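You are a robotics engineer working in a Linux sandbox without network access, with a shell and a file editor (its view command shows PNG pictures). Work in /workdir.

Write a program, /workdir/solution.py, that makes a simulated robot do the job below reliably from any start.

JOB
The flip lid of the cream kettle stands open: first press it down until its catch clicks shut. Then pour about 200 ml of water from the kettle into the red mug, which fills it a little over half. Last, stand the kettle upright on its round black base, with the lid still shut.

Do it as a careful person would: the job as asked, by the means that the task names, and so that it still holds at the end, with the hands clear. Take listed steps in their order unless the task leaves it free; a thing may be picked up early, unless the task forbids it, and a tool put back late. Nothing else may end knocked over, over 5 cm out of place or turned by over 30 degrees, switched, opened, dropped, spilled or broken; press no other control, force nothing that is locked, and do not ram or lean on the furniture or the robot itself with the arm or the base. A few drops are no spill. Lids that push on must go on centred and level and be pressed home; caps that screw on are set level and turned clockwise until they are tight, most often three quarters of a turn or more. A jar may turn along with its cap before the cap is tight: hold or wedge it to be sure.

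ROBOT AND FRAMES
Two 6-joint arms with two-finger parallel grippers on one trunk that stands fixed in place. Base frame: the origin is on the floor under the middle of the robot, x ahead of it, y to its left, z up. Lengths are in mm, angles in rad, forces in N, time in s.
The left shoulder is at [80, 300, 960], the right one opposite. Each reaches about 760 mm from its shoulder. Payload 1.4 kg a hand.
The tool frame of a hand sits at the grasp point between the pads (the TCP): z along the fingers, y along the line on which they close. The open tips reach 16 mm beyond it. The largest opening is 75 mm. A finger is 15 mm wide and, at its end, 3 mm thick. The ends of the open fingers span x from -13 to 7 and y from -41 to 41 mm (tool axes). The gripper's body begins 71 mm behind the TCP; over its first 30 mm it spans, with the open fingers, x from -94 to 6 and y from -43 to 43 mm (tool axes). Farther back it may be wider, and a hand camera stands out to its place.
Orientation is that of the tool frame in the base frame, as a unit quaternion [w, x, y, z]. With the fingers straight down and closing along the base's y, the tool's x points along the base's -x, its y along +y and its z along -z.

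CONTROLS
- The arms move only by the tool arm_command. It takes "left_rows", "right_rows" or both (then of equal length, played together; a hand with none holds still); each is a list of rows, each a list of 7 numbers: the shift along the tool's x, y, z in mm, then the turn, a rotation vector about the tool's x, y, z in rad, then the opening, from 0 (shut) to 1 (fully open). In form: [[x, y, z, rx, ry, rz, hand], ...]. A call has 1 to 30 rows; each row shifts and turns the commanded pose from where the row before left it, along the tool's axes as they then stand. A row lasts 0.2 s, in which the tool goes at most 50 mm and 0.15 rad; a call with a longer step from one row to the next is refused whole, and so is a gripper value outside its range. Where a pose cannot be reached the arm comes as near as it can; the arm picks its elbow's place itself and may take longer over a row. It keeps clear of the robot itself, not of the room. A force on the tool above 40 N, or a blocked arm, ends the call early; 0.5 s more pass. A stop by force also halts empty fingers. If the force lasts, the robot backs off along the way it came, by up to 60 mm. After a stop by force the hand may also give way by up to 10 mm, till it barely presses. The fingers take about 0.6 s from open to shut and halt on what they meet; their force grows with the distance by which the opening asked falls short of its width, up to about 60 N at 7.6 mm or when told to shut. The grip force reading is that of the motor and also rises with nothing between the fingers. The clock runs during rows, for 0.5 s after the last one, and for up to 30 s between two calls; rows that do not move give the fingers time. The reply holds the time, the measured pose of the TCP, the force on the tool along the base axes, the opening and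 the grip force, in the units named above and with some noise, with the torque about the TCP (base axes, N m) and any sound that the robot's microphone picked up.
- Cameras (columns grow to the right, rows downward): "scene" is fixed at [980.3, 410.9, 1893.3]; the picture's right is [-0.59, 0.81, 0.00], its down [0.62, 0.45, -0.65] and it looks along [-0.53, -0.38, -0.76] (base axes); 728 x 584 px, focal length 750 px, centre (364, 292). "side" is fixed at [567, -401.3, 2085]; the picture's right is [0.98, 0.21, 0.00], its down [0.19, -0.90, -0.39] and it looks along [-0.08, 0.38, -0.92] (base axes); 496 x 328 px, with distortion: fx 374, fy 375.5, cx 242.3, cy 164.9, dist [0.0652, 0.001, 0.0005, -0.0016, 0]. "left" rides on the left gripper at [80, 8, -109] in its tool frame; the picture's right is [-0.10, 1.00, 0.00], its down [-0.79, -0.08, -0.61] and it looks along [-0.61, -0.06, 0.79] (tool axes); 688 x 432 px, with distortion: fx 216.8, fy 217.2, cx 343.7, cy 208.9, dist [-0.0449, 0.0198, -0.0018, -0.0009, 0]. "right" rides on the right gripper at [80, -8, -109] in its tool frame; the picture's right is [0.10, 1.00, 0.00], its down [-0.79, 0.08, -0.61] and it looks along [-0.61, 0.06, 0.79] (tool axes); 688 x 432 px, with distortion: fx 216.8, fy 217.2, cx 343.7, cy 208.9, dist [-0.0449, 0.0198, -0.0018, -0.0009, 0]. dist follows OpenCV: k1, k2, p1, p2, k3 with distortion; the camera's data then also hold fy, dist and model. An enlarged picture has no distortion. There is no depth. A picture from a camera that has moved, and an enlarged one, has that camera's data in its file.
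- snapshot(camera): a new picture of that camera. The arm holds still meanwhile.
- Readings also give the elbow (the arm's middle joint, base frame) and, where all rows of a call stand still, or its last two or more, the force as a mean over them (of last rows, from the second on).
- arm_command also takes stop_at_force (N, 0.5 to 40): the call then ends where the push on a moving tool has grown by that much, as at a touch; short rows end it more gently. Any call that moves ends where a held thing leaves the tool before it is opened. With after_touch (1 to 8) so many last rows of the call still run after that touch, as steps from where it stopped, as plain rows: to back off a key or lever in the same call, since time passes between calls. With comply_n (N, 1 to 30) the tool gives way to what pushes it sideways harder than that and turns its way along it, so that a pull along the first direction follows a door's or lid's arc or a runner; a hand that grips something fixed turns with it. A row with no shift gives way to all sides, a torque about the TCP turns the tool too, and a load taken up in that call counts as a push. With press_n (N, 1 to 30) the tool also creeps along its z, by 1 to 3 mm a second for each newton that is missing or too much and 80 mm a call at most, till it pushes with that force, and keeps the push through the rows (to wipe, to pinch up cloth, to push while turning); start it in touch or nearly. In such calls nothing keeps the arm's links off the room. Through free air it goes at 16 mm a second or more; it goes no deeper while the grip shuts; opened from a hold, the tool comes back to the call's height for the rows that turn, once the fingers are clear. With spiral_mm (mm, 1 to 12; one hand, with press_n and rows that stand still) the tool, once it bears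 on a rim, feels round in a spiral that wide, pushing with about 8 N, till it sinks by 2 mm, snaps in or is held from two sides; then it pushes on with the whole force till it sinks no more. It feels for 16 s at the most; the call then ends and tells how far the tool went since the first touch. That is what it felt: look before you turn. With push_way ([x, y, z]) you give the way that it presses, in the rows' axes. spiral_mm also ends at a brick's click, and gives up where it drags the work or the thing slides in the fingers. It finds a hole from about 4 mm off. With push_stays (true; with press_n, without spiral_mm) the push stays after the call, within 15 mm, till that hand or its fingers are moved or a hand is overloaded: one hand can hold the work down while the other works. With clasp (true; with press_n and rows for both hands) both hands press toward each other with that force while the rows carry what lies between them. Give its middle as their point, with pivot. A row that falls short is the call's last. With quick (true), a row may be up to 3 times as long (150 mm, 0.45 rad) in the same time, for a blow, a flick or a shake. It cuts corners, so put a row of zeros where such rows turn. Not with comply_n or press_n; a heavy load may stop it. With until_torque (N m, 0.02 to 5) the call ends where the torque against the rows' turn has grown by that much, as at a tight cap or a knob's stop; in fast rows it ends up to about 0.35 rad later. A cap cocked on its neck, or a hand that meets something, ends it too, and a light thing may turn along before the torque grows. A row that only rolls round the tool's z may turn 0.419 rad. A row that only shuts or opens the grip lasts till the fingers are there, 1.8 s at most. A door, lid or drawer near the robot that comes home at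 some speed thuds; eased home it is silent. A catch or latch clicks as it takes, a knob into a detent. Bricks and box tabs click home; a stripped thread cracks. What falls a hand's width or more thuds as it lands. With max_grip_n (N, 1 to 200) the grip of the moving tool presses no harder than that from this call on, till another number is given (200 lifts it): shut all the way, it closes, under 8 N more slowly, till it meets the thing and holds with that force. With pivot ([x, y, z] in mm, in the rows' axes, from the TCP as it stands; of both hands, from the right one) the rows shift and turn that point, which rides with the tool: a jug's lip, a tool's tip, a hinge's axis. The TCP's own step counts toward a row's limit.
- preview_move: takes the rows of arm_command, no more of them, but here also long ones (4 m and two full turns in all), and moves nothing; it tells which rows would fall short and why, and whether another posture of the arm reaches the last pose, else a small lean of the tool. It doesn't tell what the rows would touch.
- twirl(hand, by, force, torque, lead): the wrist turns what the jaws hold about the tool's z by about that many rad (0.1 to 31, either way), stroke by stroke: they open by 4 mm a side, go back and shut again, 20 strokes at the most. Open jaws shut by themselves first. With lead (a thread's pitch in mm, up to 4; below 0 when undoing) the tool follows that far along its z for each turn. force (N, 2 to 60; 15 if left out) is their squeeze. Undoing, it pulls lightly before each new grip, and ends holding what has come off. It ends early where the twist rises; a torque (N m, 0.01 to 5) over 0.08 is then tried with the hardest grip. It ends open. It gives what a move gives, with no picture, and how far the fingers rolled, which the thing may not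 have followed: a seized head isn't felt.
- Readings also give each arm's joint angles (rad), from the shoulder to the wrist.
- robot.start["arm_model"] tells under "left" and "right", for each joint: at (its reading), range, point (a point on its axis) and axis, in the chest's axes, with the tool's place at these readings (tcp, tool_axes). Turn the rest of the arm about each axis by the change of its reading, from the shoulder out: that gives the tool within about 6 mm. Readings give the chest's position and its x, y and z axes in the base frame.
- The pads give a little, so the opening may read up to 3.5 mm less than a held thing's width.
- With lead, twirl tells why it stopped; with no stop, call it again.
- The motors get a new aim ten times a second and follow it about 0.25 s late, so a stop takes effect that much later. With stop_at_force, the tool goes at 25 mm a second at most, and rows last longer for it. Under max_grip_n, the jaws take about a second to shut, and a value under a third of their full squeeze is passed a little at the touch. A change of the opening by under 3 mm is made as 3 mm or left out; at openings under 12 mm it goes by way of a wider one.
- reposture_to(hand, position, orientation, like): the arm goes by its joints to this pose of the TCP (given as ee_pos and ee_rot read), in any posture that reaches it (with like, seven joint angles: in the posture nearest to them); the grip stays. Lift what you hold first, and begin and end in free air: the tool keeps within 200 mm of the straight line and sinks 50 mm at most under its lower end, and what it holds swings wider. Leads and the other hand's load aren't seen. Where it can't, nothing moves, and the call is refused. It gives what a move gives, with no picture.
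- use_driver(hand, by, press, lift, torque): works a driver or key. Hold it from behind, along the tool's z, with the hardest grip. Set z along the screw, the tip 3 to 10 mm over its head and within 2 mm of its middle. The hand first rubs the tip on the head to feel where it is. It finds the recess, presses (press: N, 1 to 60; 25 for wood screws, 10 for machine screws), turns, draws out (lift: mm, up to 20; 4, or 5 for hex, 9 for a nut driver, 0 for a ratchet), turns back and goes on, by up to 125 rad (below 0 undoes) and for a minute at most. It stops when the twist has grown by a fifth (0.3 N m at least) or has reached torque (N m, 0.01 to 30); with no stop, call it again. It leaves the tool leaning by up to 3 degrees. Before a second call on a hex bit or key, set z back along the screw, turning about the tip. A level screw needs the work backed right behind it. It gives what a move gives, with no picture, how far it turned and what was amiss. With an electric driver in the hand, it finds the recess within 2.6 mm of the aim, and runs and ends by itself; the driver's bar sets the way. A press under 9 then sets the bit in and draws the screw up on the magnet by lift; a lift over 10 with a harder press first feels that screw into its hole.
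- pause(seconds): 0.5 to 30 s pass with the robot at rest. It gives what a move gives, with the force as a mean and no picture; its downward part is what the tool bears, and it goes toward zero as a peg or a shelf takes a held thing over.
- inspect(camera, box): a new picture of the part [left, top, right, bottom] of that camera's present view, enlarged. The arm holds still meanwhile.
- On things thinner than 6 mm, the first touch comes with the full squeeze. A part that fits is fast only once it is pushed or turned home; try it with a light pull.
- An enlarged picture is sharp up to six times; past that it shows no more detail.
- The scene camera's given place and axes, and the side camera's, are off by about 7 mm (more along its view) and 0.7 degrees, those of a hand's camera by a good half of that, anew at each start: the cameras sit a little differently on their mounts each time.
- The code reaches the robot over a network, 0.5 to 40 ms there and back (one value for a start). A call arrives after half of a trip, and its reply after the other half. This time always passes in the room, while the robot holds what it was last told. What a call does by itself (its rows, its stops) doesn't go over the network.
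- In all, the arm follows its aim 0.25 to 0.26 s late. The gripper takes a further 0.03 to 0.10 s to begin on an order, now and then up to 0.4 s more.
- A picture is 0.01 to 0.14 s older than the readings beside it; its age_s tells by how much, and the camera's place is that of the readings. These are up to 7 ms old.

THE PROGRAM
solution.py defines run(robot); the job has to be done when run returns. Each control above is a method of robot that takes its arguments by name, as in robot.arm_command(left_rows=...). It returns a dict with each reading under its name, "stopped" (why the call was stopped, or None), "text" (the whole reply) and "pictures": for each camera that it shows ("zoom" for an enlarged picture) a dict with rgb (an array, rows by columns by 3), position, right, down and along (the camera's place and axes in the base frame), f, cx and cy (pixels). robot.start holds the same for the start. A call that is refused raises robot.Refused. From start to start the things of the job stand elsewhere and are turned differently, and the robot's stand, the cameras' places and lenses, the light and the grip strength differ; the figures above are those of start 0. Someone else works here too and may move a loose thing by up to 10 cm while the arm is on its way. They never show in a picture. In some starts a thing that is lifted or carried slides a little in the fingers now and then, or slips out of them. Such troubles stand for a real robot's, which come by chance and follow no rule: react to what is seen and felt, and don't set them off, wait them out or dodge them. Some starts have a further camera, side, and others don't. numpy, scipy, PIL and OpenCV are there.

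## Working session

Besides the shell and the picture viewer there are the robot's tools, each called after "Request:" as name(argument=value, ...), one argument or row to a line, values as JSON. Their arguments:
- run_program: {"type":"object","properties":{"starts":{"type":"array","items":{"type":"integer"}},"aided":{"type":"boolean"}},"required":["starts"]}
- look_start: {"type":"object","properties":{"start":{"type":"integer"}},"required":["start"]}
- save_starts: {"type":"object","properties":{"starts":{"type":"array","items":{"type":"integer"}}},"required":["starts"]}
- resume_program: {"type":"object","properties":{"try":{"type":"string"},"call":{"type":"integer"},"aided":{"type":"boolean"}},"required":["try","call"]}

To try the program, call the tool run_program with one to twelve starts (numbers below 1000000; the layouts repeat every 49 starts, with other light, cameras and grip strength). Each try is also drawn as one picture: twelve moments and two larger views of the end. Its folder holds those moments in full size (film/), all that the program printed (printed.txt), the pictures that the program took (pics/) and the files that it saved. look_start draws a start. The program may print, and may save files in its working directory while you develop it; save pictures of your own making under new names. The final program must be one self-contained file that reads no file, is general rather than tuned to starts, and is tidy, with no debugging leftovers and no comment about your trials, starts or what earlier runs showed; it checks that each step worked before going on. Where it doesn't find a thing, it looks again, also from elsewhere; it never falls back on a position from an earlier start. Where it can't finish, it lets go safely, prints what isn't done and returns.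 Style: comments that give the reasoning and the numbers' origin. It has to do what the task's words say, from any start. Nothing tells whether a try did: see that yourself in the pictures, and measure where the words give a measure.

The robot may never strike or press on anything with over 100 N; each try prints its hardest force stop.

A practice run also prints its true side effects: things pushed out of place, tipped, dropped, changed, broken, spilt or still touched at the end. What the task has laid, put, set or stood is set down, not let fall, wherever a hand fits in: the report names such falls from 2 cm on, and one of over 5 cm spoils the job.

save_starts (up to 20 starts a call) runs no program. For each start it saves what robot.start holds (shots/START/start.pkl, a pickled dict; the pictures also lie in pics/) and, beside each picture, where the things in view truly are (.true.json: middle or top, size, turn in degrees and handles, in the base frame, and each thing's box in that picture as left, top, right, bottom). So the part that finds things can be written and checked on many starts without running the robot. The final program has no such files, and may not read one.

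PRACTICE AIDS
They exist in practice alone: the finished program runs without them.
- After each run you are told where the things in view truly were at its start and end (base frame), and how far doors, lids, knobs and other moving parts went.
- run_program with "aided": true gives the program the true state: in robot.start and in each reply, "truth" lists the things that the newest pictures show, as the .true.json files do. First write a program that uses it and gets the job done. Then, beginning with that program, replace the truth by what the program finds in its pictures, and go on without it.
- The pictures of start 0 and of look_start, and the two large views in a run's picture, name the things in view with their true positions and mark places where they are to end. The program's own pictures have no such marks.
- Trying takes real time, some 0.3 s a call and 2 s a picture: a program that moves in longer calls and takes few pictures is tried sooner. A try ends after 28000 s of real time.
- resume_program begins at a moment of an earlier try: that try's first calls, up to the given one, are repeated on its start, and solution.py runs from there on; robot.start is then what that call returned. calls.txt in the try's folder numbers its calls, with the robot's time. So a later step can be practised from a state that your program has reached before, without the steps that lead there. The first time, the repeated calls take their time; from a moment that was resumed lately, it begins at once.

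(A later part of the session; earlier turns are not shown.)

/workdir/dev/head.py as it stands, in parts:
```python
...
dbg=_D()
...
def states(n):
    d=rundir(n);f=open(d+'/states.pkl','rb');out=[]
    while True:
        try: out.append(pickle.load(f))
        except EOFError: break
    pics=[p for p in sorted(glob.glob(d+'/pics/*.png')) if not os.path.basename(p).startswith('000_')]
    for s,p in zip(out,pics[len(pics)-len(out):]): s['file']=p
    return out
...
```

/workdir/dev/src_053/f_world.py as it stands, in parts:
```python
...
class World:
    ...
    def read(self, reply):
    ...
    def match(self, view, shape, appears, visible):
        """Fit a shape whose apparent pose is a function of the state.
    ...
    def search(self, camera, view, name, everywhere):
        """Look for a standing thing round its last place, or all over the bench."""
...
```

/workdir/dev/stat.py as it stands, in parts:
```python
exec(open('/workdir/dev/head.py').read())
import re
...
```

Request:
run_program(
  starts=[159,160,161,162,163,164,165,166,167,168,169,170],
)

```text
start 159: the program ran to its end; ended at 181 s after 234 calls; force stops 0; side effects: none; picture: runs/054_start159/film.png
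truly, at the start (base frame, mm): kettle lid middle [671.0, -116.0, 1186.0], turned to 81.8 degrees (shut 0.0, open 82.0); kettle middle [649.0, -114.0, 1028.0], turned -7.0 degrees; mug middle [566.0, -324.0, 977.0], turned -157.0 degrees; kettle base middle [487.0, 112.0, 941.0], turned 26.0 degrees; battery pack middle [542.0, 544.0, 966.0], turned 138.0 degrees; cordless drill pack right latch middle [575.0, 521.0, 1000.0], turned to -0.0 degrees (shut 0.0, open 8.0); assembly bench third drawer middle [556.0, 150.0, 762.0], slid to 0.0 (shut 0.0, open 379.0); assembly bench fourth drawer middle [556.0, -450.0, 762.0], slid to 0.0 (shut 0.0, open 379.0); bench sponge middle [650.0, -500.0, 945.0]
truly, at the end (base frame, mm): kettle lid middle [488.0, 106.0, 1145.0], turned to -0.0 degrees (shut 0.0, open 82.0); kettle middle [506.0, 84.0, 1044.0], turned -51.0 degrees; mug middle [566.0, -324.0, 977.0], turned -156.0 degrees; kettle base middle [487.0, 112.0, 941.0], turned 26.0 degrees; cordless drill pack right latch middle [575.0, 521.0, 1000.0], turned to -0.0 degrees (shut 0.0, open 8.0); battery pack middle [542.0, 544.0, 966.0], turned 138.0 degrees
truly, parts that move: kettle lid turns from 0 (shut) to 82 (open) degrees: 81.8 at the start, -0 to 81.8 on the way, -0 at the end; cordless drill pack right latch turns from 0 (shut) to 8 (open) degrees: -0 at the start, -0 to -0 on the way, -0 at the end; assembly bench third drawer slides from 0 (shut) to 379 (open) mm: 0 at the start, 0 to 0 on the way, 0 at the end; assembly bench fourth drawer slides from 0 (shut) to 379 (open) mm: 0 at the start, 0 to 0 on the way, 0 at the end; kettle switch turns from 0 (shut) to 14 (open) degrees: 0 at the start, 0 to 0 on the way, 0 at the end; drilling jig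 clamp turns from 0 (shut) to 90 (open) degrees: -0 at the start, -0 to -0 on the way, -0 at the end; drilling jig wing screw turns from 0 (shut) to 1440 (open) degrees: 0 at the start, 0 to 0 on the way, 0 at the end; fuse tester test button slides from 0 (shut) to 5 (open) mm: -0 at the start, -0 to -0 on the way, -0 at the end
Done: the mug holds about 205 ml.

start 160: the program ran to its end; ended at 181 s after 227 calls; force stops 0; side effects: none; picture: runs/054_start160/film.png
truly, at the start (base frame, mm): kettle lid middle [463.0, -3.0, 1186.0], turned to 81.8 degrees (shut 0.0, open 82.0); kettle middle [471.0, -24.0, 1028.0], turned 111.0 degrees; mug middle [561.0, -258.0, 977.0], turned -78.0 degrees; kettle base middle [529.0, 272.0, 941.0], turned 43.0 degrees; assembly bench third drawer middle [556.0, 250.0, 762.0], slid to 0.0 (shut 0.0, open 379.0); kettle switch middle [553.0, 33.0, 952.0], turned to 0.0 degrees (shut 0.0, open 14.0); cordless drill pack right latch middle [575.0, 621.0, 1000.0], turned to -0.0 degrees (shut 0.0, open 8.0); battery pack middle [542.0, 644.0, 966.0], turned 138.0 degrees; bench sponge middle [650.0, -400.0, 945.0]; assembly bench fourth drawer middle [556.0, -350.0, 762.0], slid to 0.0 (shut 0.0, open 379.0)
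truly, at the end (base frame, mm): kettle lid middle [532.0, 274.0, 1145.0], turned to -0.0 degrees (shut 0.0, open 82.0); kettle middle [547.0, 297.0, 1044.0], turned 59.0 degrees; mug middle [561.0, -258.0, 977.0], turned -78.0 degrees; kettle base middle [529.0, 272.0, 941.0], turned 43.0 degrees
truly, parts that move: kettle lid turns from 0 (shut) to 82 (open) degrees: 81.8 at the start, -0 to 81.8 on the way, -0 at the end; assembly bench third drawer slides from 0 (shut) to 379 (open) mm: 0 at the start, 0 to 0 on the way, 0 at the end; kettle switch turns from 0 (shut) to 14 (open) degrees: 0 at the start, 0 to 0 on the way, 0 at the end; cordless drill pack right latch turns from 0 (shut) to 8 (open) degrees: -0 at the start, -0 to -0 on the way, -0 at the end; assembly bench fourth drawer slides from 0 (shut) to 379 (open) mm: 0 at the start, 0 to 0 on the way, 0 at the end; impact driver spindle turns from 0 (shut) to 360 (open) degrees: -0 at the start, -0 to -0 on the way, -0 at the end; cordless drill pack left latch turns from 0 (shut) to 8 (open) degrees: -0 at the start, -0 to -0 on the way, -0 at the end; impact driver trigger slides from 0 (shut) to 8 (open) mm: -0 at the start, -0 to -0 on the way, -0 at the end
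Done: the mug holds about 200 ml.

start 161: the program ran to its end; ended at 209 s after 256 calls; force stops 0; side effects: none; picture: runs/054_start161/film.png
truly, at the start (base frame, mm): kettle lid middle [587.0, 38.0, 1186.0], turned to 81.8 degrees (shut 0.0, open 82.0); kettle middle [609.0, 41.0, 1028.0], turned -172.0 degrees; mug middle [571.0, -242.0, 977.0], turned -6.0 degrees; kettle base middle [665.0, 300.0, 941.0], turned -66.0 degrees; kettle switch middle [572.0, 133.0, 952.0], turned to 0.0 degrees (shut 0.0, open 14.0); brass nipple middle [600.0, 428.0, 758.0], turned -90.0 degrees; assembly bench third drawer middle [656.0, 300.0, 762.0], slid to 0.0 (shut 0.0, open 379.0); assembly bench fourth drawer middle [656.0, -300.0, 762.0], slid to 0.0 (shut 0.0, open 379.0)
truly, at the end (base frame, mm): kettle lid middle [669.0, 294.0, 1145.0], turned to -0.0 degrees (shut 0.0, open 82.0); kettle middle [670.0, 266.0, 1044.0], turned -87.0 degrees; mug middle [571.0, -242.0, 977.0], turned -6.0 degrees; kettle base middle [665.0, 300.0, 941.0], turned -65.0 degrees; kettle switch middle [575.0, 237.0, 968.0], turned to 0.0 degrees (shut 0.0, open 14.0)
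truly, parts that move: kettle lid turns from 0 (shut) to 82 (open) degrees: 81.8 at the start, -0 to 81.8 on the way, -0 at the end; kettle switch turns from 0 (shut) to 14 (open) degrees: 0 at the start, 0 to 0 on the way, 0 at the end; assembly bench third drawer slides from 0 (shut) to 379 (open) mm: 0 at the start, 0 to 0 on the way, 0 at the end; assembly bench fourth drawer slides from 0 (shut) to 379 (open) mm: 0 at the start, 0 to 0 on the way, 0 at the end; drilling jig clamp turns from 0 (shut) to 90 (open) degrees: -0 at the start, -0 to -0 on the way, -0 at the end; impact driver spindle turns from 0 (shut) to 360 (open) degrees: -0 at the start, -0 to -0 on the way, -0 at the end
Done: the mug holds about 200 ml.

start 162: the program ran to its end; ended at 221 s after 255 calls; force stops 0; side effects: none; picture: runs/054_start162/film.png
truly, at the start (base frame, mm): kettle lid middle [567.0, 23.0, 1186.0], turned to 81.8 degrees (shut 0.0, open 82.0); kettle middle [586.0, 32.0, 1028.0], turned -156.0 degrees; mug middle [577.0, -163.0, 977.0], turned 154.0 degrees; kettle base middle [643.0, 278.0, 941.0], turned 10.0 degrees; kettle switch middle [525.0, 111.0, 952.0], turned to 0.0 degrees (shut 0.0, open 14.0); assembly bench fourth drawer middle [656.0, -300.0, 762.0], slid to 0.0 (shut 0.0, open 379.0); assembly bench third drawer middle [656.0, 300.0, 762.0], slid to 0.0 (shut 0.0, open 379.0)
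truly, at the end (base frame, mm): kettle lid middle [644.0, 283.0, 1145.0], turned to -0.0 degrees (shut 0.0, open 82.0); kettle middle [647.0, 311.0, 1044.0], turned 85.0 degrees; mug middle [577.0, -163.0, 977.0], turned 154.0 degrees; kettle base middle [643.0, 278.0, 941.0], turned 10.0 degrees
truly, parts that move: kettle lid turns from 0 (shut) to 82 (open) degrees: 81.8 at the start, -0 to 81.8 on the way, -0 at the end; kettle switch turns from 0 (shut) to 14 (open) degrees: 0 at the start, 0 to 0 on the way, 0 at the end; assembly bench fourth drawer slides from 0 (shut) to 379 (open) mm: 0 at the start, 0 to 0 on the way, 0 at the end; assembly bench third drawer slides from 0 (shut) to 379 (open) mm: 0 at the start, 0 to 0 on the way, 0 at the end; drilling jig clamp turns from 0 (shut) to 90 (open) degrees: -0 at the start, -0 to -0 on the way, -0 at the end; impact driver spindle turns from 0 (shut) to 360 (open) degrees: -0 at the start, -0 to -0 on the way, -0 at the end; cordless drill pack left latch turns from 0 (shut) to 8 (open) degrees: -0 at the start, -0 to -0 on the way, -0 at the end; impact driver trigger slides from 0 (shut) to 8 (open) mm: -0 at the start, -0 to -0 on the way, -0 at the end
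Done: the mug holds about 207 ml.

start 163: the program ran to its end; ended at 199 s after 256 calls; force stops 0; side effects: none; picture: runs/054_start163/film.png
truly, at the start (base frame, mm): kettle lid middle [543.0, 2.0, 1186.0], turned to 81.8 degrees (shut 0.0, open 82.0); kettle middle [546.0, -20.0, 1028.0], turned 97.0 degrees; mug middle [422.0, -266.0, 977.0], turned -48.0 degrees; kettle base middle [509.0, 269.0, 941.0], turned -61.0 degrees; assembly bench third drawer middle [556.0, 250.0, 762.0], slid to 0.0 (shut 0.0, open 379.0); cordless drill pack right latch middle [575.0, 621.0, 1000.0], turned to -0.0 degrees (shut 0.0, open 8.0); battery pack middle [542.0, 644.0, 966.0], turned 138.0 degrees; bench sponge middle [650.0, -400.0, 945.0]; assembly bench fourth drawer middle [556.0, -350.0, 762.0], slid to 0.0 (shut 0.0, open 379.0); kettle switch middle [640.0, 15.0, 952.0], turned to 0.0 degrees (shut 0.0, open 14.0)
truly, at the end (base frame, mm): kettle lid middle [511.0, 274.0, 1145.0], turned to -0.0 degrees (shut 0.0, open 82.0); kettle middle [526.0, 298.0, 1044.0], turned 60.0 degrees; mug middle [422.0, -266.0, 977.0], turned -48.0 degrees; kettle base middle [509.0, 269.0, 941.0], turned -61.0 degrees; kettle switch middle [621.0, 270.0, 968.0], turned to 0.0 degrees (shut 0.0, open 14.0)
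truly, parts that move: kettle lid turns from 0 (shut) to 82 (open) degrees: 81.8 at the start, -0 to 81.8 on the way, -0 at the end; assembly bench third drawer slides from 0 (shut) to 379 (open) mm: 0 at the start, 0 to 0 on the way, 0 at the end; cordless drill pack right latch turns from 0 (shut) to 8 (open) degrees: -0 at the start, -0 to -0 on the way, -0 at the end; assembly bench fourth drawer slides from 0 (shut) to 379 (open) mm: 0 at the start, 0 to 0 on the way, 0 at the end; kettle switch turns from 0 (shut) to 14 (open) degrees: 0 at the start, 0 to 0 on the way, 0 at the end; drilling jig clamp turns from 0 (shut) to 90 (open) degrees: -0 at the start, -0 to -0 on the way, -0 at the end; fuse tester test button slides from 0 (shut) to 5 (open) mm: -0 at the start, -0 to -0 on the way, -0 at the end; impact driver spindle turns from 0 (shut) to 360 (open) degrees: -0 at the start, -0 to -0 on the way, -0 at the end
Done: the mug holds about 207 ml.

start 164: the program ran to its end; ended at 218 s after 265 calls; force stops 0; side effects: none; picture: runs/054_start164/film.png
truly, at the start (base frame, mm): kettle lid middle [472.0, -54.0, 1186.0], turned to 81.8 degrees (shut 0.0, open 82.0); kettle middle [467.0, -33.0, 1028.0], turned -78.0 degrees; mug middle [524.0, -279.0, 977.0], turned 144.0 degrees; kettle base middle [533.0, 265.0, 941.0], turned 77.0 degrees; assembly bench third drawer middle [556.0, 300.0, 762.0], slid to 0.0 (shut 0.0, open 379.0); kettle switch middle [378.0, -76.0, 952.0], turned to 0.0 degrees (shut 0.0, open 14.0); bench sponge middle [650.0, -350.0, 945.0]; assembly bench fourth drawer middle [556.0, -300.0, 762.0], slid to 0.0 (shut 0.0, open 379.0)
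truly, at the end (base frame, mm): kettle lid middle [535.0, 269.0, 1145.0], turned to -0.0 degrees (shut 0.0, open 82.0); kettle middle [542.0, 296.0, 1044.0], turned 75.0 degrees; mug middle [524.0, -279.0, 977.0], turned 144.0 degrees; kettle base middle [533.0, 265.0, 941.0], turned 77.0 degrees
truly, parts that move: kettle lid turns from 0 (shut) to 82 (open) degrees: 81.8 at the start, -0 to 81.8 on the way, -0 at the end; assembly bench third drawer slides from 0 (shut) to 379 (open) mm: 0 at the start, 0 to 0 on the way, 0 at the end; kettle switch turns from 0 (shut) to 14 (open) degrees: 0 at the start, 0 to 0 on the way, 0 at the end; assembly bench fourth drawer slides from 0 (shut) to 379 (open) mm: 0 at the start, 0 to 0 on the way, 0 at the end; impact driver spindle turns from 0 (shut) to 360 (open) degrees: -0 at the start, -0 to -0 on the way, -0 at the end; impact driver trigger slides from 0 (shut) to 8 (open) mm: -0 at the start, -0 to -0 on the way, -0 at the end
Done: the mug holds about 193 ml.

start 165: the program ran to its end; ended at 1239 s after 461 calls; force stops 0; side effects: kettle tipped; spilled 144 ml or g; kettle is still touched; kettle was dropped, not set down; something was spilt; picture: runs/054_start165/film.png
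truly, at the start (base frame, mm): kettle lid middle [464.0, -69.0, 1186.0], turned to 81.8 degrees (shut 0.0, open 82.0); kettle middle [486.0, -68.0, 1028.0], turned -177.0 degrees; mug middle [416.0, -252.0, 977.0], turned -89.0 degrees; kettle base middle [539.0, 217.0, 941.0], turned 135.0 degrees; kettle switch middle [457.0, 28.0, 952.0], turned to 0.0 degrees (shut 0.0, open 14.0); battery pack middle [542.0, 594.0, 966.0], turned 138.0 degrees; cordless drill pack right latch middle [575.0, 571.0, 1000.0], turned to -0.0 degrees (shut 0.0, open 8.0); assembly bench third drawer middle [556.0, 200.0, 762.0], slid to 0.0 (shut 0.0, open 379.0); bench sponge middle [650.0, -450.0, 945.0]; assembly bench fourth drawer middle [556.0, -400.0, 762.0], slid to 0.0 (shut 0.0, open 379.0)
truly, at the end (base frame, mm): kettle lid middle [318.0, 102.0, 985.0], turned to -0.0 degrees (shut 0.0, open 82.0); kettle middle [267.0, 127.0, 897.0], turned 70.0 degrees; mug middle [416.0, -252.0, 977.0], turned -89.0 degrees; kettle base middle [541.0, 219.0, 941.0], turned 136.0 degrees
truly, parts that move: kettle lid turns from 0 (shut) to 82 (open) degrees: 81.8 at the start, -0 to 81.8 on the way, -0 at the end; kettle switch turns from 0 (shut) to 14 (open) degrees: 0 at the start, 0 to 0 on the way, -0 at the end; cordless drill pack right latch turns from 0 (shut) to 8 (open) degrees: -0 at the start, -0 to -0 on the way, -0 at the end; assembly bench third drawer slides from 0 (shut) to 379 (open) mm: 0 at the start, 0 to 0 on the way, 0 at the end; assembly bench fourth drawer slides from 0 (shut) to 379 (open) mm: 0 at the start, 0 to 0 on the way, 0 at the end; drilling jig clamp turns from 0 (shut) to 90 (open) degrees: -0 at the start, -0 to -0 on the way,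 -0 at the end
Trouble with pouring: the kettle has slid in the fingers
Trouble with getting clear: the kettle has slipped out of the fingers
Trouble with pouring: can't see the kettle
Trouble with pouring: can't see the kettle
Trouble with pouring: can't see the kettle
Trouble with pouring: can't see the kettle
Trouble with pouring: can't get hold of the kettle's handle
Trouble with pouring: can't get hold of the kettle's handle
Trouble with pouring: can't get hold of the kettle's handle
Not done: pouring, standing the kettle on its base, the last check

start 166: the program ran to its end; ended at 171 s after 212 calls; force stops 0; side effects: none; picture: runs/054_start166/film.png
truly, at the start (base frame, mm): kettle lid middle [509.0, -18.0, 1186.0], turned to 81.8 degrees (shut 0.0, open 82.0); kettle middle [531.0, -17.0, 1028.0], turned -178.0 degrees; mug middle [456.0, -195.0, 977.0], turned 15.0 degrees; kettle base middle [417.0, 212.0, 941.0], turned 123.0 degrees; kettle switch middle [504.0, 79.0, 952.0], turned to 0.0 degrees (shut 0.0, open 14.0); assembly bench third drawer middle [506.0, 250.0, 762.0], slid to 0.0 (shut 0.0, open 379.0); bench sponge middle [600.0, -400.0, 945.0]; cordless drill pack right latch middle [525.0, 621.0, 1000.0], turned to -0.0 degrees (shut 0.0, open 8.0); assembly bench fourth drawer middle [506.0, -350.0, 762.0], slid to 0.0 (shut 0.0, open 379.0); battery pack middle [492.0, 644.0, 966.0], turned 138.0 degrees; cartridge fuse middle [660.0, -360.0, 941.0], turned -106.0 degrees; link wire middle [649.0, -594.0, 933.0], turned 2.0 degrees
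truly, at the end (base frame, mm): kettle lid middle [415.0, 216.0, 1145.0], turned to -0.0 degrees (shut 0.0, open 82.0); kettle middle [387.0, 209.0, 1044.0], turned -165.0 degrees; mug middle [456.0, -195.0, 977.0], turned 15.0 degrees; kettle base middle [417.0, 212.0, 941.0], turned 122.0 degrees; kettle switch middle [339.0, 296.0, 968.0], turned to 0.0 degrees (shut 0.0, open 14.0)
truly, parts that move: kettle lid turns from 0 (shut) to 82 (open) degrees: 81.8 at the start, -0 to 81.8 on the way, -0 at the end; kettle switch turns from 0 (shut) to 14 (open) degrees: 0 at the start, 0 to 0 on the way, 0 at the end; assembly bench third drawer slides from 0 (shut) to 379 (open) mm: 0 at the start, 0 to 0 on the way, 0 at the end; cordless drill pack right latch turns from 0 (shut) to 8 (open) degrees: -0 at the start, -0 to -0 on the way, -0 at the end; assembly bench fourth drawer slides from 0 (shut) to 379 (open) mm: 0 at the start, 0 to 0 on the way, 0 at the end; drilling jig clamp turns from 0 (shut) to 90 (open) degrees: -0 at the start, -0 to -0 on the way, -0 at the end; drilling jig wing screw turns from 0 (shut) to 1440 (open) degrees: 0 at the start, 0 to 0 on the way, 0 at the end; fuse tester test button slides from 0 (shut) to 5 (open) mm: -0 at the start, -0 to -0 on the way, -0 at the end
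Done: the mug holds about 199 ml.

start 167: the program ran to its end; ended at 178 s after 225 calls; force stops 0; side effects: none; picture: runs/054_start167/film.png
truly, at the start (base frame, mm): kettle lid middle [453.0, -75.0, 1186.0], turned to 81.8 degrees (shut 0.0, open 82.0); kettle middle [452.0, -53.0, 1028.0], turned -88.0 degrees; mug middle [463.0, -271.0, 977.0], turned -77.0 degrees; kettle base middle [427.0, 256.0, 941.0], turned -107.0 degrees; assembly bench third drawer middle [506.0, 250.0, 762.0], slid to 0.0 (shut 0.0, open 379.0); bench sponge middle [600.0, -400.0, 945.0]; cordless drill pack right latch middle [525.0, 621.0, 1000.0], turned to -0.0 degrees (shut 0.0, open 8.0); kettle switch middle [356.0, -80.0, 952.0], turned to 0.0 degrees (shut 0.0, open 14.0); assembly bench fourth drawer middle [506.0, -350.0, 762.0], slid to 0.0 (shut 0.0, open 379.0); battery pack middle [492.0, 644.0, 966.0], turned 138.0 degrees; cartridge fuse middle [660.0, -360.0, 941.0], turned -106.0 degrees; link wire middle [649.0, -594.0, 933.0], turned 2.0 degrees
truly, at the end (base frame, mm): kettle lid middle [421.0, 257.0, 1145.0], turned to -0.0 degrees (shut 0.0, open 82.0); kettle middle [393.0, 250.0, 1044.0], turned -165.0 degrees; mug middle [463.0, -271.0, 977.0], turned -77.0 degrees; kettle base middle [427.0, 256.0, 941.0], turned -107.0 degrees; kettle switch middle [345.0, 337.0, 968.0], turned to 0.0 degrees (shut 0.0, open 14.0)
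truly, parts that move: kettle lid turns from 0 (shut) to 82 (open) degrees: 81.8 at the start, -0 to 81.8 on the way, -0 at the end; assembly bench third drawer slides from 0 (shut) to 379 (open) mm: 0 at the start, 0 to 0 on the way, 0 at the end; cordless drill pack right latch turns from 0 (shut) to 8 (open) degrees: -0 at the start, -0 to -0 on the way, -0 at the end; kettle switch turns from 0 (shut) to 14 (open) degrees: 0 at the start, 0 to 0 on the way, 0 at the end; assembly bench fourth drawer slides from 0 (shut) to 379 (open) mm: 0 at the start, 0 to 0 on the way, 0 at the end; drilling jig clamp turns from 0 (shut) to 90 (open) degrees: -0 at the start, -0 to -0 on the way, -0 at the end
Done: the mug holds about 194 ml.

start 168: the program ran to its end; ended at 294 s after 334 calls; force stops 0; side effects: none; picture: runs/054_start168/film.png
truly, at the start (base frame, mm): kettle lid middle [621.0, -40.0, 1186.0], turned to 81.8 degrees (shut 0.0, open 82.0); kettle middle [599.0, -38.0, 1028.0], turned -9.0 degrees; mug middle [476.0, -328.0, 977.0], turned -25.0 degrees; kettle base middle [567.0, 213.0, 941.0], turned -156.0 degrees; assembly bench third drawer middle [556.0, 200.0, 762.0], slid to 0.0 (shut 0.0, open 379.0); battery pack middle [542.0, 594.0, 966.0], turned 138.0 degrees; cordless drill pack right latch middle [575.0, 571.0, 1000.0], turned to -0.0 degrees (shut 0.0, open 8.0); bench sponge middle [650.0, -450.0, 945.0]; assembly bench fourth drawer middle [556.0, -400.0, 762.0], slid to 0.0 (shut 0.0, open 379.0)
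truly, at the end (base frame, mm): kettle lid middle [569.0, 217.0, 1145.0], turned to -0.0 degrees (shut 0.0, open 82.0); kettle middle [584.0, 240.0, 1044.0], turned 59.0 degrees; mug middle [476.0, -328.0, 977.0], turned -25.0 degrees; kettle base middle [567.0, 213.0, 941.0], turned -157.0 degrees
truly, parts that move: kettle lid turns from 0 (shut) to 82 (open) degrees: 81.8 at the start, -0 to 81.8 on the way, -0 at the end; assembly bench third drawer slides from 0 (shut) to 379 (open) mm: 0 at the start, 0 to 0 on the way, 0 at the end; cordless drill pack right latch turns from 0 (shut) to 8 (open) degrees: -0 at the start, -0 to -0 on the way, -0 at the end; assembly bench fourth drawer slides from 0 (shut) to 379 (open) mm: 0 at the start, 0 to 0 on the way, 0 at the end; kettle switch turns from 0 (shut) to 14 (open) degrees: 0 at the start, 0 to 0 on the way, 0 at the end; drilling jig clamp turns from 0 (shut) to 90 (open) degrees: -0 at the start, -0 to -0 on the way, -0 at the end; drilling jig wing screw turns from 0 (shut) to 1440 (open) degrees: 0 at the start, 0 to 0 on the way, 0 at the end; impact driver spindle turns from 0 (shut) to 360 (open) degrees: -0 at the start, -0 to -0 on the way, -0 at the end
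Trouble with pouring: the kettle has slid in the fingers
Done: the mug holds about 201 ml.

start 169: the program ran to its end; ended at 163 s after 212 calls; force stops 0; side effects: none; picture: runs/054_start169/film.png
truly, at the start (base frame, mm): kettle lid middle [511.0, -34.0, 1186.0], turned to 81.8 degrees (shut 0.0, open 82.0); kettle middle [533.0, -34.0, 1028.0], turned 177.0 degrees; mug middle [550.0, -272.0, 977.0], turned -37.0 degrees; kettle base middle [518.0, 192.0, 941.0], turned 42.0 degrees; brass nipple middle [550.0, 328.0, 758.0], turned -90.0 degrees; brass elbow middle [563.0, 258.0, 746.0], turned -90.0 degrees; M12 x 50 hex bolt middle [550.0, 390.0, 757.0], turned -90.0 degrees; kettle switch middle [514.0, 63.0, 952.0], turned to 0.0 degrees (shut 0.0, open 14.0); assembly bench third drawer middle [606.0, 200.0, 762.0], slid to 0.0 (shut 0.0, open 379.0); assembly bench fourth drawer middle [606.0, -400.0, 762.0], slid to 0.0 (shut 0.0, open 379.0); combination spanner middle [680.0, -272.0, 732.0], turned 0.0 degrees; combination spanner middle [680.0, -334.0, 732.0], turned 0.0 degrees; battery pack middle [592.0, 594.0, 966.0], turned 138.0 degrees; bench sponge middle [700.0, -450.0, 945.0]; cordless drill pack right latch middle [625.0, 571.0, 1000.0], turned to -0.0 degrees (shut 0.0, open 8.0); combination spanner middle [680.0, -458.0, 732.0], turned 0.0 degrees
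truly, at the end (base frame, mm): kettle lid middle [512.0, 193.0, 1145.0], turned to -0.0 degrees (shut 0.0, open 82.0); kettle middle [484.0, 192.0, 1044.0], turned -175.0 degrees; mug middle [550.0, -272.0, 977.0], turned -37.0 degrees; kettle base middle [518.0, 192.0, 941.0], turned 42.0 degrees; kettle switch middle [451.0, 286.0, 968.0], turned to 0.0 degrees (shut 0.0, open 14.0)
truly, parts that move: kettle lid turns from 0 (shut) to 82 (open) degrees: 81.8 at the start, -0 to 81.8 on the way, -0 at the end; kettle switch turns from 0 (shut) to 14 (open) degrees: 0 at the start, 0 to 0 on the way, 0 at the end; assembly bench third drawer slides from 0 (shut) to 379 (open) mm: 0 at the start, 0 to 0 on the way, 0 at the end; assembly bench fourth drawer slides from 0 (shut) to 379 (open) mm: 0 at the start, 0 to 0 on the way, 0 at the end; cordless drill pack right latch turns from 0 (shut) to 8 (open) degrees: -0 at the start, -0 to -0 on the way, -0 at the end
Done: the mug holds about 199 ml.

start 170: the program ran to its end; ended at 216 s after 262 calls; force stops 0; side effects: none; picture: runs/054_start170/film.png
truly, at the start (base frame, mm): kettle lid middle [641.0, -72.0, 1186.0], turned to 81.8 degrees (shut 0.0, open 82.0); kettle middle [619.0, -70.0, 1028.0], turned -7.0 degrees; mug middle [574.0, -354.0, 977.0], turned 3.0 degrees; kettle base middle [561.0, 184.0, 941.0], turned -39.0 degrees; assembly bench third drawer middle [556.0, 200.0, 762.0], slid to 0.0 (shut 0.0, open 379.0); battery pack middle [542.0, 594.0, 966.0], turned 138.0 degrees; cordless drill pack right latch middle [575.0, 571.0, 1000.0], turned to -0.0 degrees (shut 0.0, open 8.0); bench sponge middle [650.0, -450.0, 945.0]; assembly bench fourth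 drawer middle [556.0, -400.0, 762.0], slid to 0.0 (shut 0.0, open 379.0)
truly, at the end (base frame, mm): kettle lid middle [566.0, 180.0, 1145.0], turned to -0.0 degrees (shut 0.0, open 82.0); kettle middle [575.0, 153.0, 1044.0], turned -69.0 degrees; mug middle [574.0, -354.0, 977.0], turned 3.0 degrees; kettle base middle [561.0, 184.0, 941.0], turned -39.0 degrees; kettle switch middle [494.0, 96.0, 968.0], turned to 0.0 degrees (shut 0.0, open 14.0)
truly, parts that move: kettle lid turns from 0 (shut) to 82 (open) degrees: 81.8 at the start, -0 to 81.8 on the way, -0 at the end; assembly bench third drawer slides from 0 (shut) to 379 (open) mm: 0 at the start, 0 to 0 on the way, 0 at the end; cordless drill pack right latch turns from 0 (shut) to 8 (open) degrees: -0 at the start, -0 to -0 on the way, -0 at the end; assembly bench fourth drawer slides from 0 (shut) to 379 (open) mm: 0 at the start, 0 to 0 on the way, 0 at the end; kettle switch turns from 0 (shut) to 14 (open) degrees: 0 at the start, 0 to 0 on the way, 0 at the end; drilling jig clamp turns from 0 (shut) to 90 (open) degrees: -0 at the start, -0 to -0 on the way, -0 at the end; drilling jig wing screw turns from 0 (shut) to 1440 (open) degrees: 0 at the start, 0 to 0 on the way, 0 at the end; fuse tester test button slides from 0 (shut) to 5 (open) mm: -0 at the start, -0 to -0 on the way, -0 at the end
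Done: the mug holds about 210 ml.
```

```bash
cd /workdir; head -32 runs/054_start165/dbg.txt | cut -c1-200; grep -B3 -A8 "SETBACK" runs/054_start168/dbg.txt | cut -c1-200; cat > dev/p1.py <<'EOF'
exec(open('/workdir/dev/head.py').read())
import re
S=states('54_165')
L=open('runs/054_start165/dbg.txt').read()
c0=int(re.search(r'(\d+) \S+ SETBACK the kettle has slid',L).group(1))
Z=[s for s in S if c0-8<=s['calls']<=c0+16][:9]
ims=[]
for s in Z:
    im=cv2.imread(s['file']);print(s['calls'],s['camera'],im.shape)
    im=cv2.resize(im,(520,int(520*im.shape[0]/im.shape[1])));im=np.pad(im,((0,420-im.shape[0]),(0,0),(0,0)));cv2.putText(im,str(s['calls']),(5,30),0,1,(0,255,255),2);ims.append(im)
while len(ims)%3: ims.append(ims[0]*0)
cv2.imwrite('v/a.png',np.vstack([np.hstack(ims[i:i+3]) for i in range(0,len(ims),3)]))
EOF
python dev/p1.py
```

```text
4 17s found [515. -65. 929.] yaw -176.9 tilt 0.1 side 0.1
4 17s lid plan 176 right True [ 0.63  0.75 -0.21] [-0.77  0.64 -0.  ]
8 23s approach ['base', 'kettle', 'mug'] [513. -65. 929.] yaw -176.9 tilt 0.2 side -0.0
11 29s heard: : click
14 33s swept click=True [513. -65. 930.] yaw -176.9 tilt -0.0 side 0.0
15 33s lid edges 41 0
16 33s pour 0.104 150.0
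16 33s vantage 18 scene
17 33s take ('right', -1) now -0.41 ('right', 60, -80)
21 39s approach ['kettle'] [513. -66. 930.] yaw -176.2 tilt -0.4 side 0.0
29 46s pinch w 21.7 [513. -66. 930.] yaw -176.2 tilt -0.4 side 0.0
35 54s spun [506. -59. 930.] yaw 111.0 tilt 0.2 side 0.0
36 54s take ('right', -1) now 1.00 False
40 59s approach ['base', 'kettle'] [506. -58. 929.] yaw 110.9 tilt 0.2 side 0.1
58 71s grasp w 20.1 slid -5 [507. -58. 930.] yaw 110.3 tilt 0.1 side 0.1 grip [ 0.  -2.3 -2.8  0.2 -0.5  0.2]
59 71s pour 0.076 148.0
61 79s    dq [ 0.3  2.2  2.4  7.6 -1.9 -4.9] model [ 0.   2.1  3.3  9.8 -0.9  0.1] q [  4. -32. 113.  15.  63.  57.]
65 80s doubt False [False, False]
65 80s searched right kettle True
65 80s slid 58 [ 195.  -99. 1062.] yaw -166.8 tilt 62.4 side -7.5 grip [  5.7  32.1  47.7 -36.6   3.7 -26.3]
65 80s SETBACK the kettle has slid in the fingers
66 86s set down 83 [0.87] [0.8]
67 90s STOP right stopped in row 11 (right hand): the held thing left the tool; the commanded pose is now the measured one stopped in row 11 (right hand): the held thing left the tool; the commanded p
68 91s heard: : thud, click
68 91s    dq [-0.1  0.   0.   0.2  0.   0. ] model [ 0.   4.   5.  22.7  3.   3.7] q [ 24. -25. 111. -23.  29.  35.]
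68 91s SETBACK clear the kettle has slipped out of the fingers
73 95s   miss scene kettle [310.     0.12   2.24]
73 95s refit False
73 95s searched scene kettle False 
74 95s   miss side kettle [274.     0.1    5.68]
74 95s refit False
74 95s searched side kettle False 
87 99s doubt False [False, False]
87 99s searched right kettle True
87 99s slid 31 [ 300. -151. 1076.] yaw 150.3 tilt 62.1 side -5.6 grip [ -5.8   2.7  31.6 -10.6   0.4 -10.9]
87 99s SETBACK the kettle has slid in the fingers
88 101s set down 58 [1.] [0.8]
90 109s    dq [ 0.3 -0.7 -0.2 -0.5 -0.7  0.1] model [0.  4.  2.9 6.2 0.2 7.9] q [ 58.  29.  94. -33. -52.   2.]
94 110s carried [475. -10. 930.] yaw 105.1 tilt 0.2 side 1.7 off [-5.2 -0.3  0.2 -0.3  1.6  0.1] grip [ -5.3   3.8  32.4 -12.1   0.8 -11.2]
100 116s fingers clear by 22
101 117s let go [475.  -8. 930.] yaw 104.5 tilt 0.3 side -0.1
104 122s pour 0.096 135.0
104 122s vantage 17 left
105 122s take ('right', -1) now 1.00 False
57 right (432, 688, 3)
58 scene (584, 728, 3)
62 right (432, 688, 3)
63 scene (584, 728, 3)
64 side (328, 496, 3)
72 scene (584, 728, 3)
73 side (328, 496, 3)
75 right (432, 688, 3)
77 scene (584, 728, 3)
```

View /workdir/v/a.png

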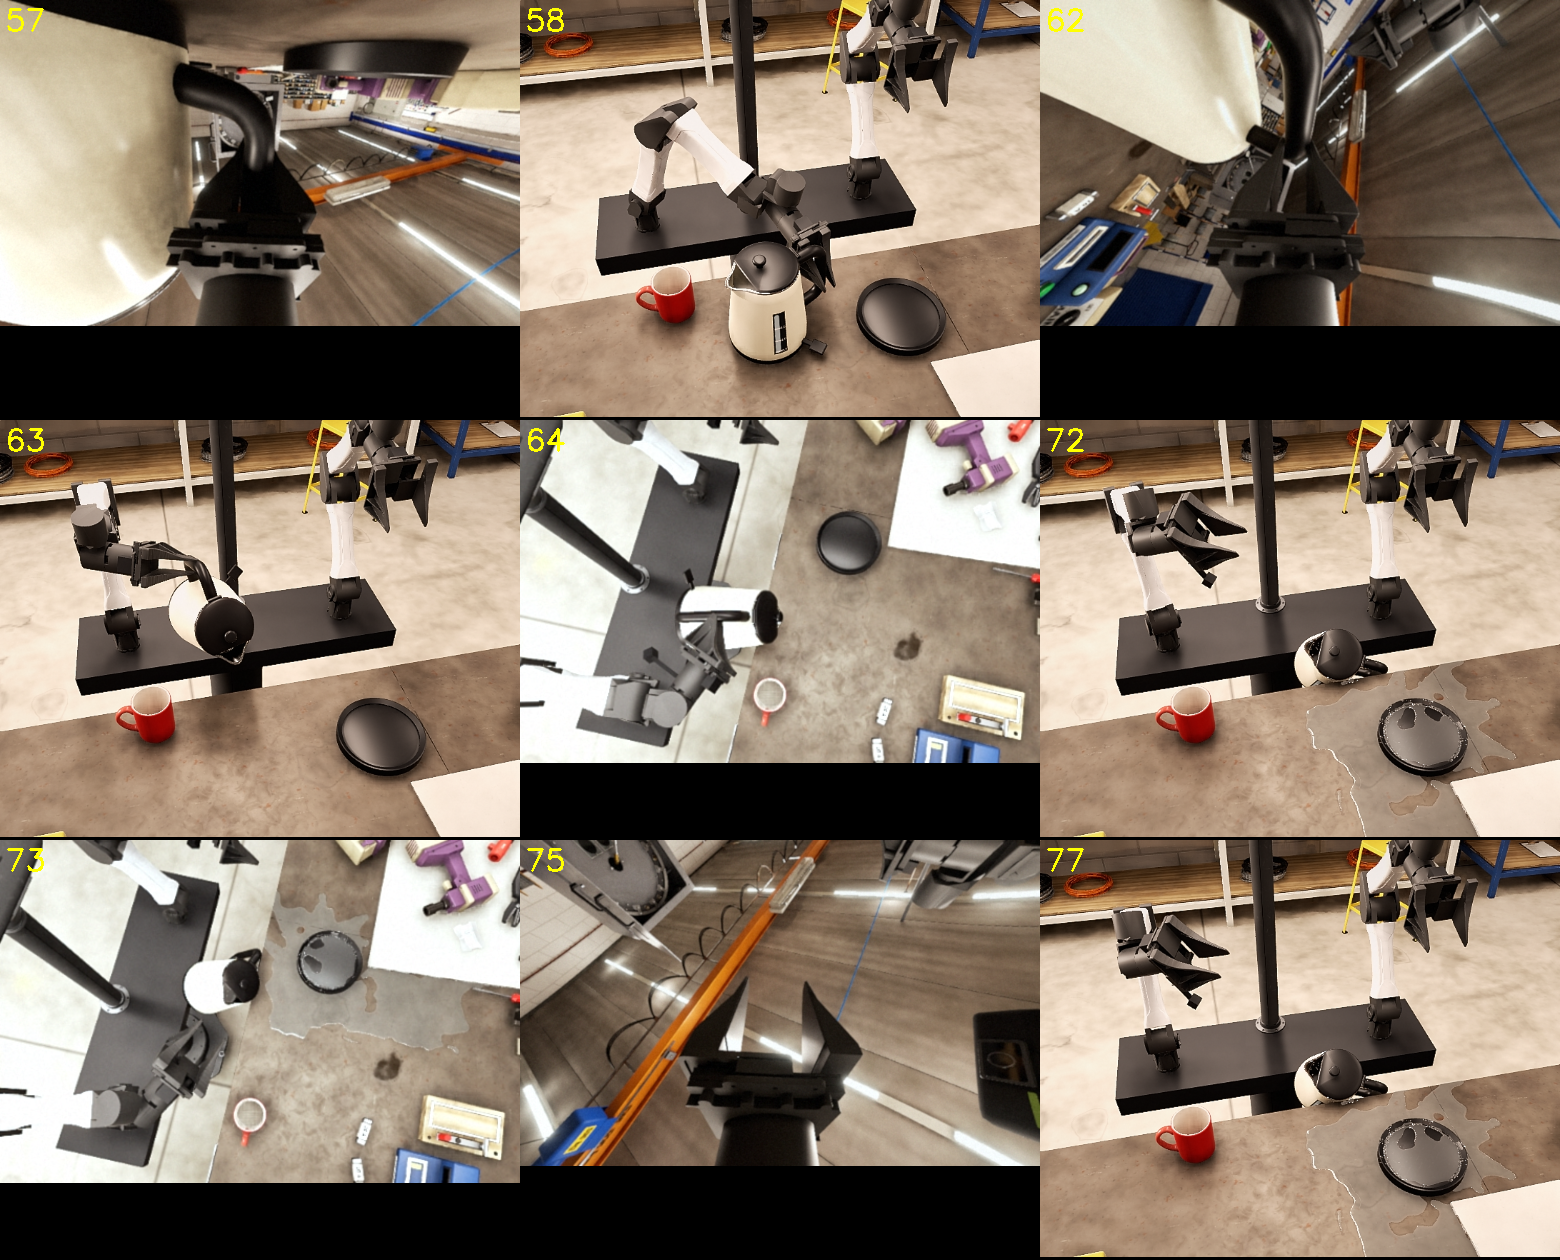

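```bash
cd /workdir && python - <<'EOF'
import glob,re
for f in sorted(glob.glob('runs/0[3-5]*_start*/dbg.txt')):
    L=open(f).read().split('\n')
    for i,l in enumerate(L):
        m=re.match(r'(\d+) \S+ slid (-?\d+) (\[.*?\]) yaw (\S+) tilt (\S+) side (\S+).*grip (\[.*\])',l)
        if m and abs(float(m.group(5)))>30:
            nxt=[x.split(' ',2)[2][:48] for x in L[i+2:i+9] if re.search('STOP|SETBACK|carried|heard',x)]
            print(f[5:-8],m.group(1),'slid',m.group(2),m.group(3),m.group(4),m.group(5),m.group(7),nxt[:2])
EOF
sed -n 1,99p src/a_geom.py | grep -n "^def \|^[A-Z]* =" 
```

```text
035_start36 86 slid 41 [ 314. -411. 1065.] -139.0 63.1 [ -1.6 -11.3  34.5  10.3  -0.7   8.7] ['carried [501. -64. 932.] yaw -21.6 tilt 0.2 side']
040_start76 92 slid -2 [ 472. -413. 1082.] -142.5 58.8 [-1.1  4.4  0.6  0.2 -0.8  0.2] ['carried [587.  21. 931.] yaw -72.7 tilt -0.4 sid']
042_start76 93 slid 28 [ 421. -426. 1067.] 167.7 62.2 [ -4.8 -12.6  45.2  38.7   7.1  31.8] ['carried [571. -20. 931.] yaw -112.4 tilt 0.2 sid']
043_start99 60 slid 66 [ 312. -498. 1056.] -172.4 61.8 [ -0.2 -27.9  51.   19.8   2.   18.6] ['STOP right stopped in row 26 (right hand): the h', 'SETBACK clear the kettle has slipped out of the ']
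047_start131 75 slid 11 [ 282. -129. 1076.] 162.4 64.0 [ -7.5  -2.6  19.6 -15.8   0.5 -16.3] ['carried [477.  -4. 928.] yaw 112.3 tilt -0.6 sid']
054_start165 65 slid 58 [ 195.  -99. 1062.] -166.8 62.4 [  5.7  32.1  47.7 -36.6   3.7 -26.3] ['STOP right stopped in row 11 (right hand): the h', 'heard: : thud, click']
054_start168 87 slid 31 [ 300. -151. 1076.] 150.3 62.1 [ -5.8   2.7  31.6 -10.6   0.4 -10.9] ['carried [475. -10. 930.] yaw 105.1 tilt 0.2 side']
17:DEG = np.pi / 180
18:BENCH = 930.0  # height of the bench top
23:def turn(vector):
27:def turn_of(matrix):
31:def rx(a):
36:def ry(a):
41:def rz(a):
46:def pose(rotation=np.eye(3), at=(0, 0, 0)):
52:def shift(x, y, z):
56:def inverse(p):
60:def apply(p, points):
64:def norm(v):
68:def unit(v):
72:def yaw_of(p):
77:def standing(x, y, yaw=0.0, z=BENCH):
81:def raised(p, height):
85:def nudged(p, step):
90:def step_between(a, b):
94:def frame_along(direction):
```

Request:
save_starts(
  starts=[165,168],
)

```text
shots/165: start.pkl, pics/000_scene.true.json, pics/000_right.true.json, pics/000_left.true.json, pics/000_side.true.json
shots/168: start.pkl, pics/000_scene.true.json, pics/000_right.true.json, pics/000_left.true.json, pics/000_side.true.json
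```

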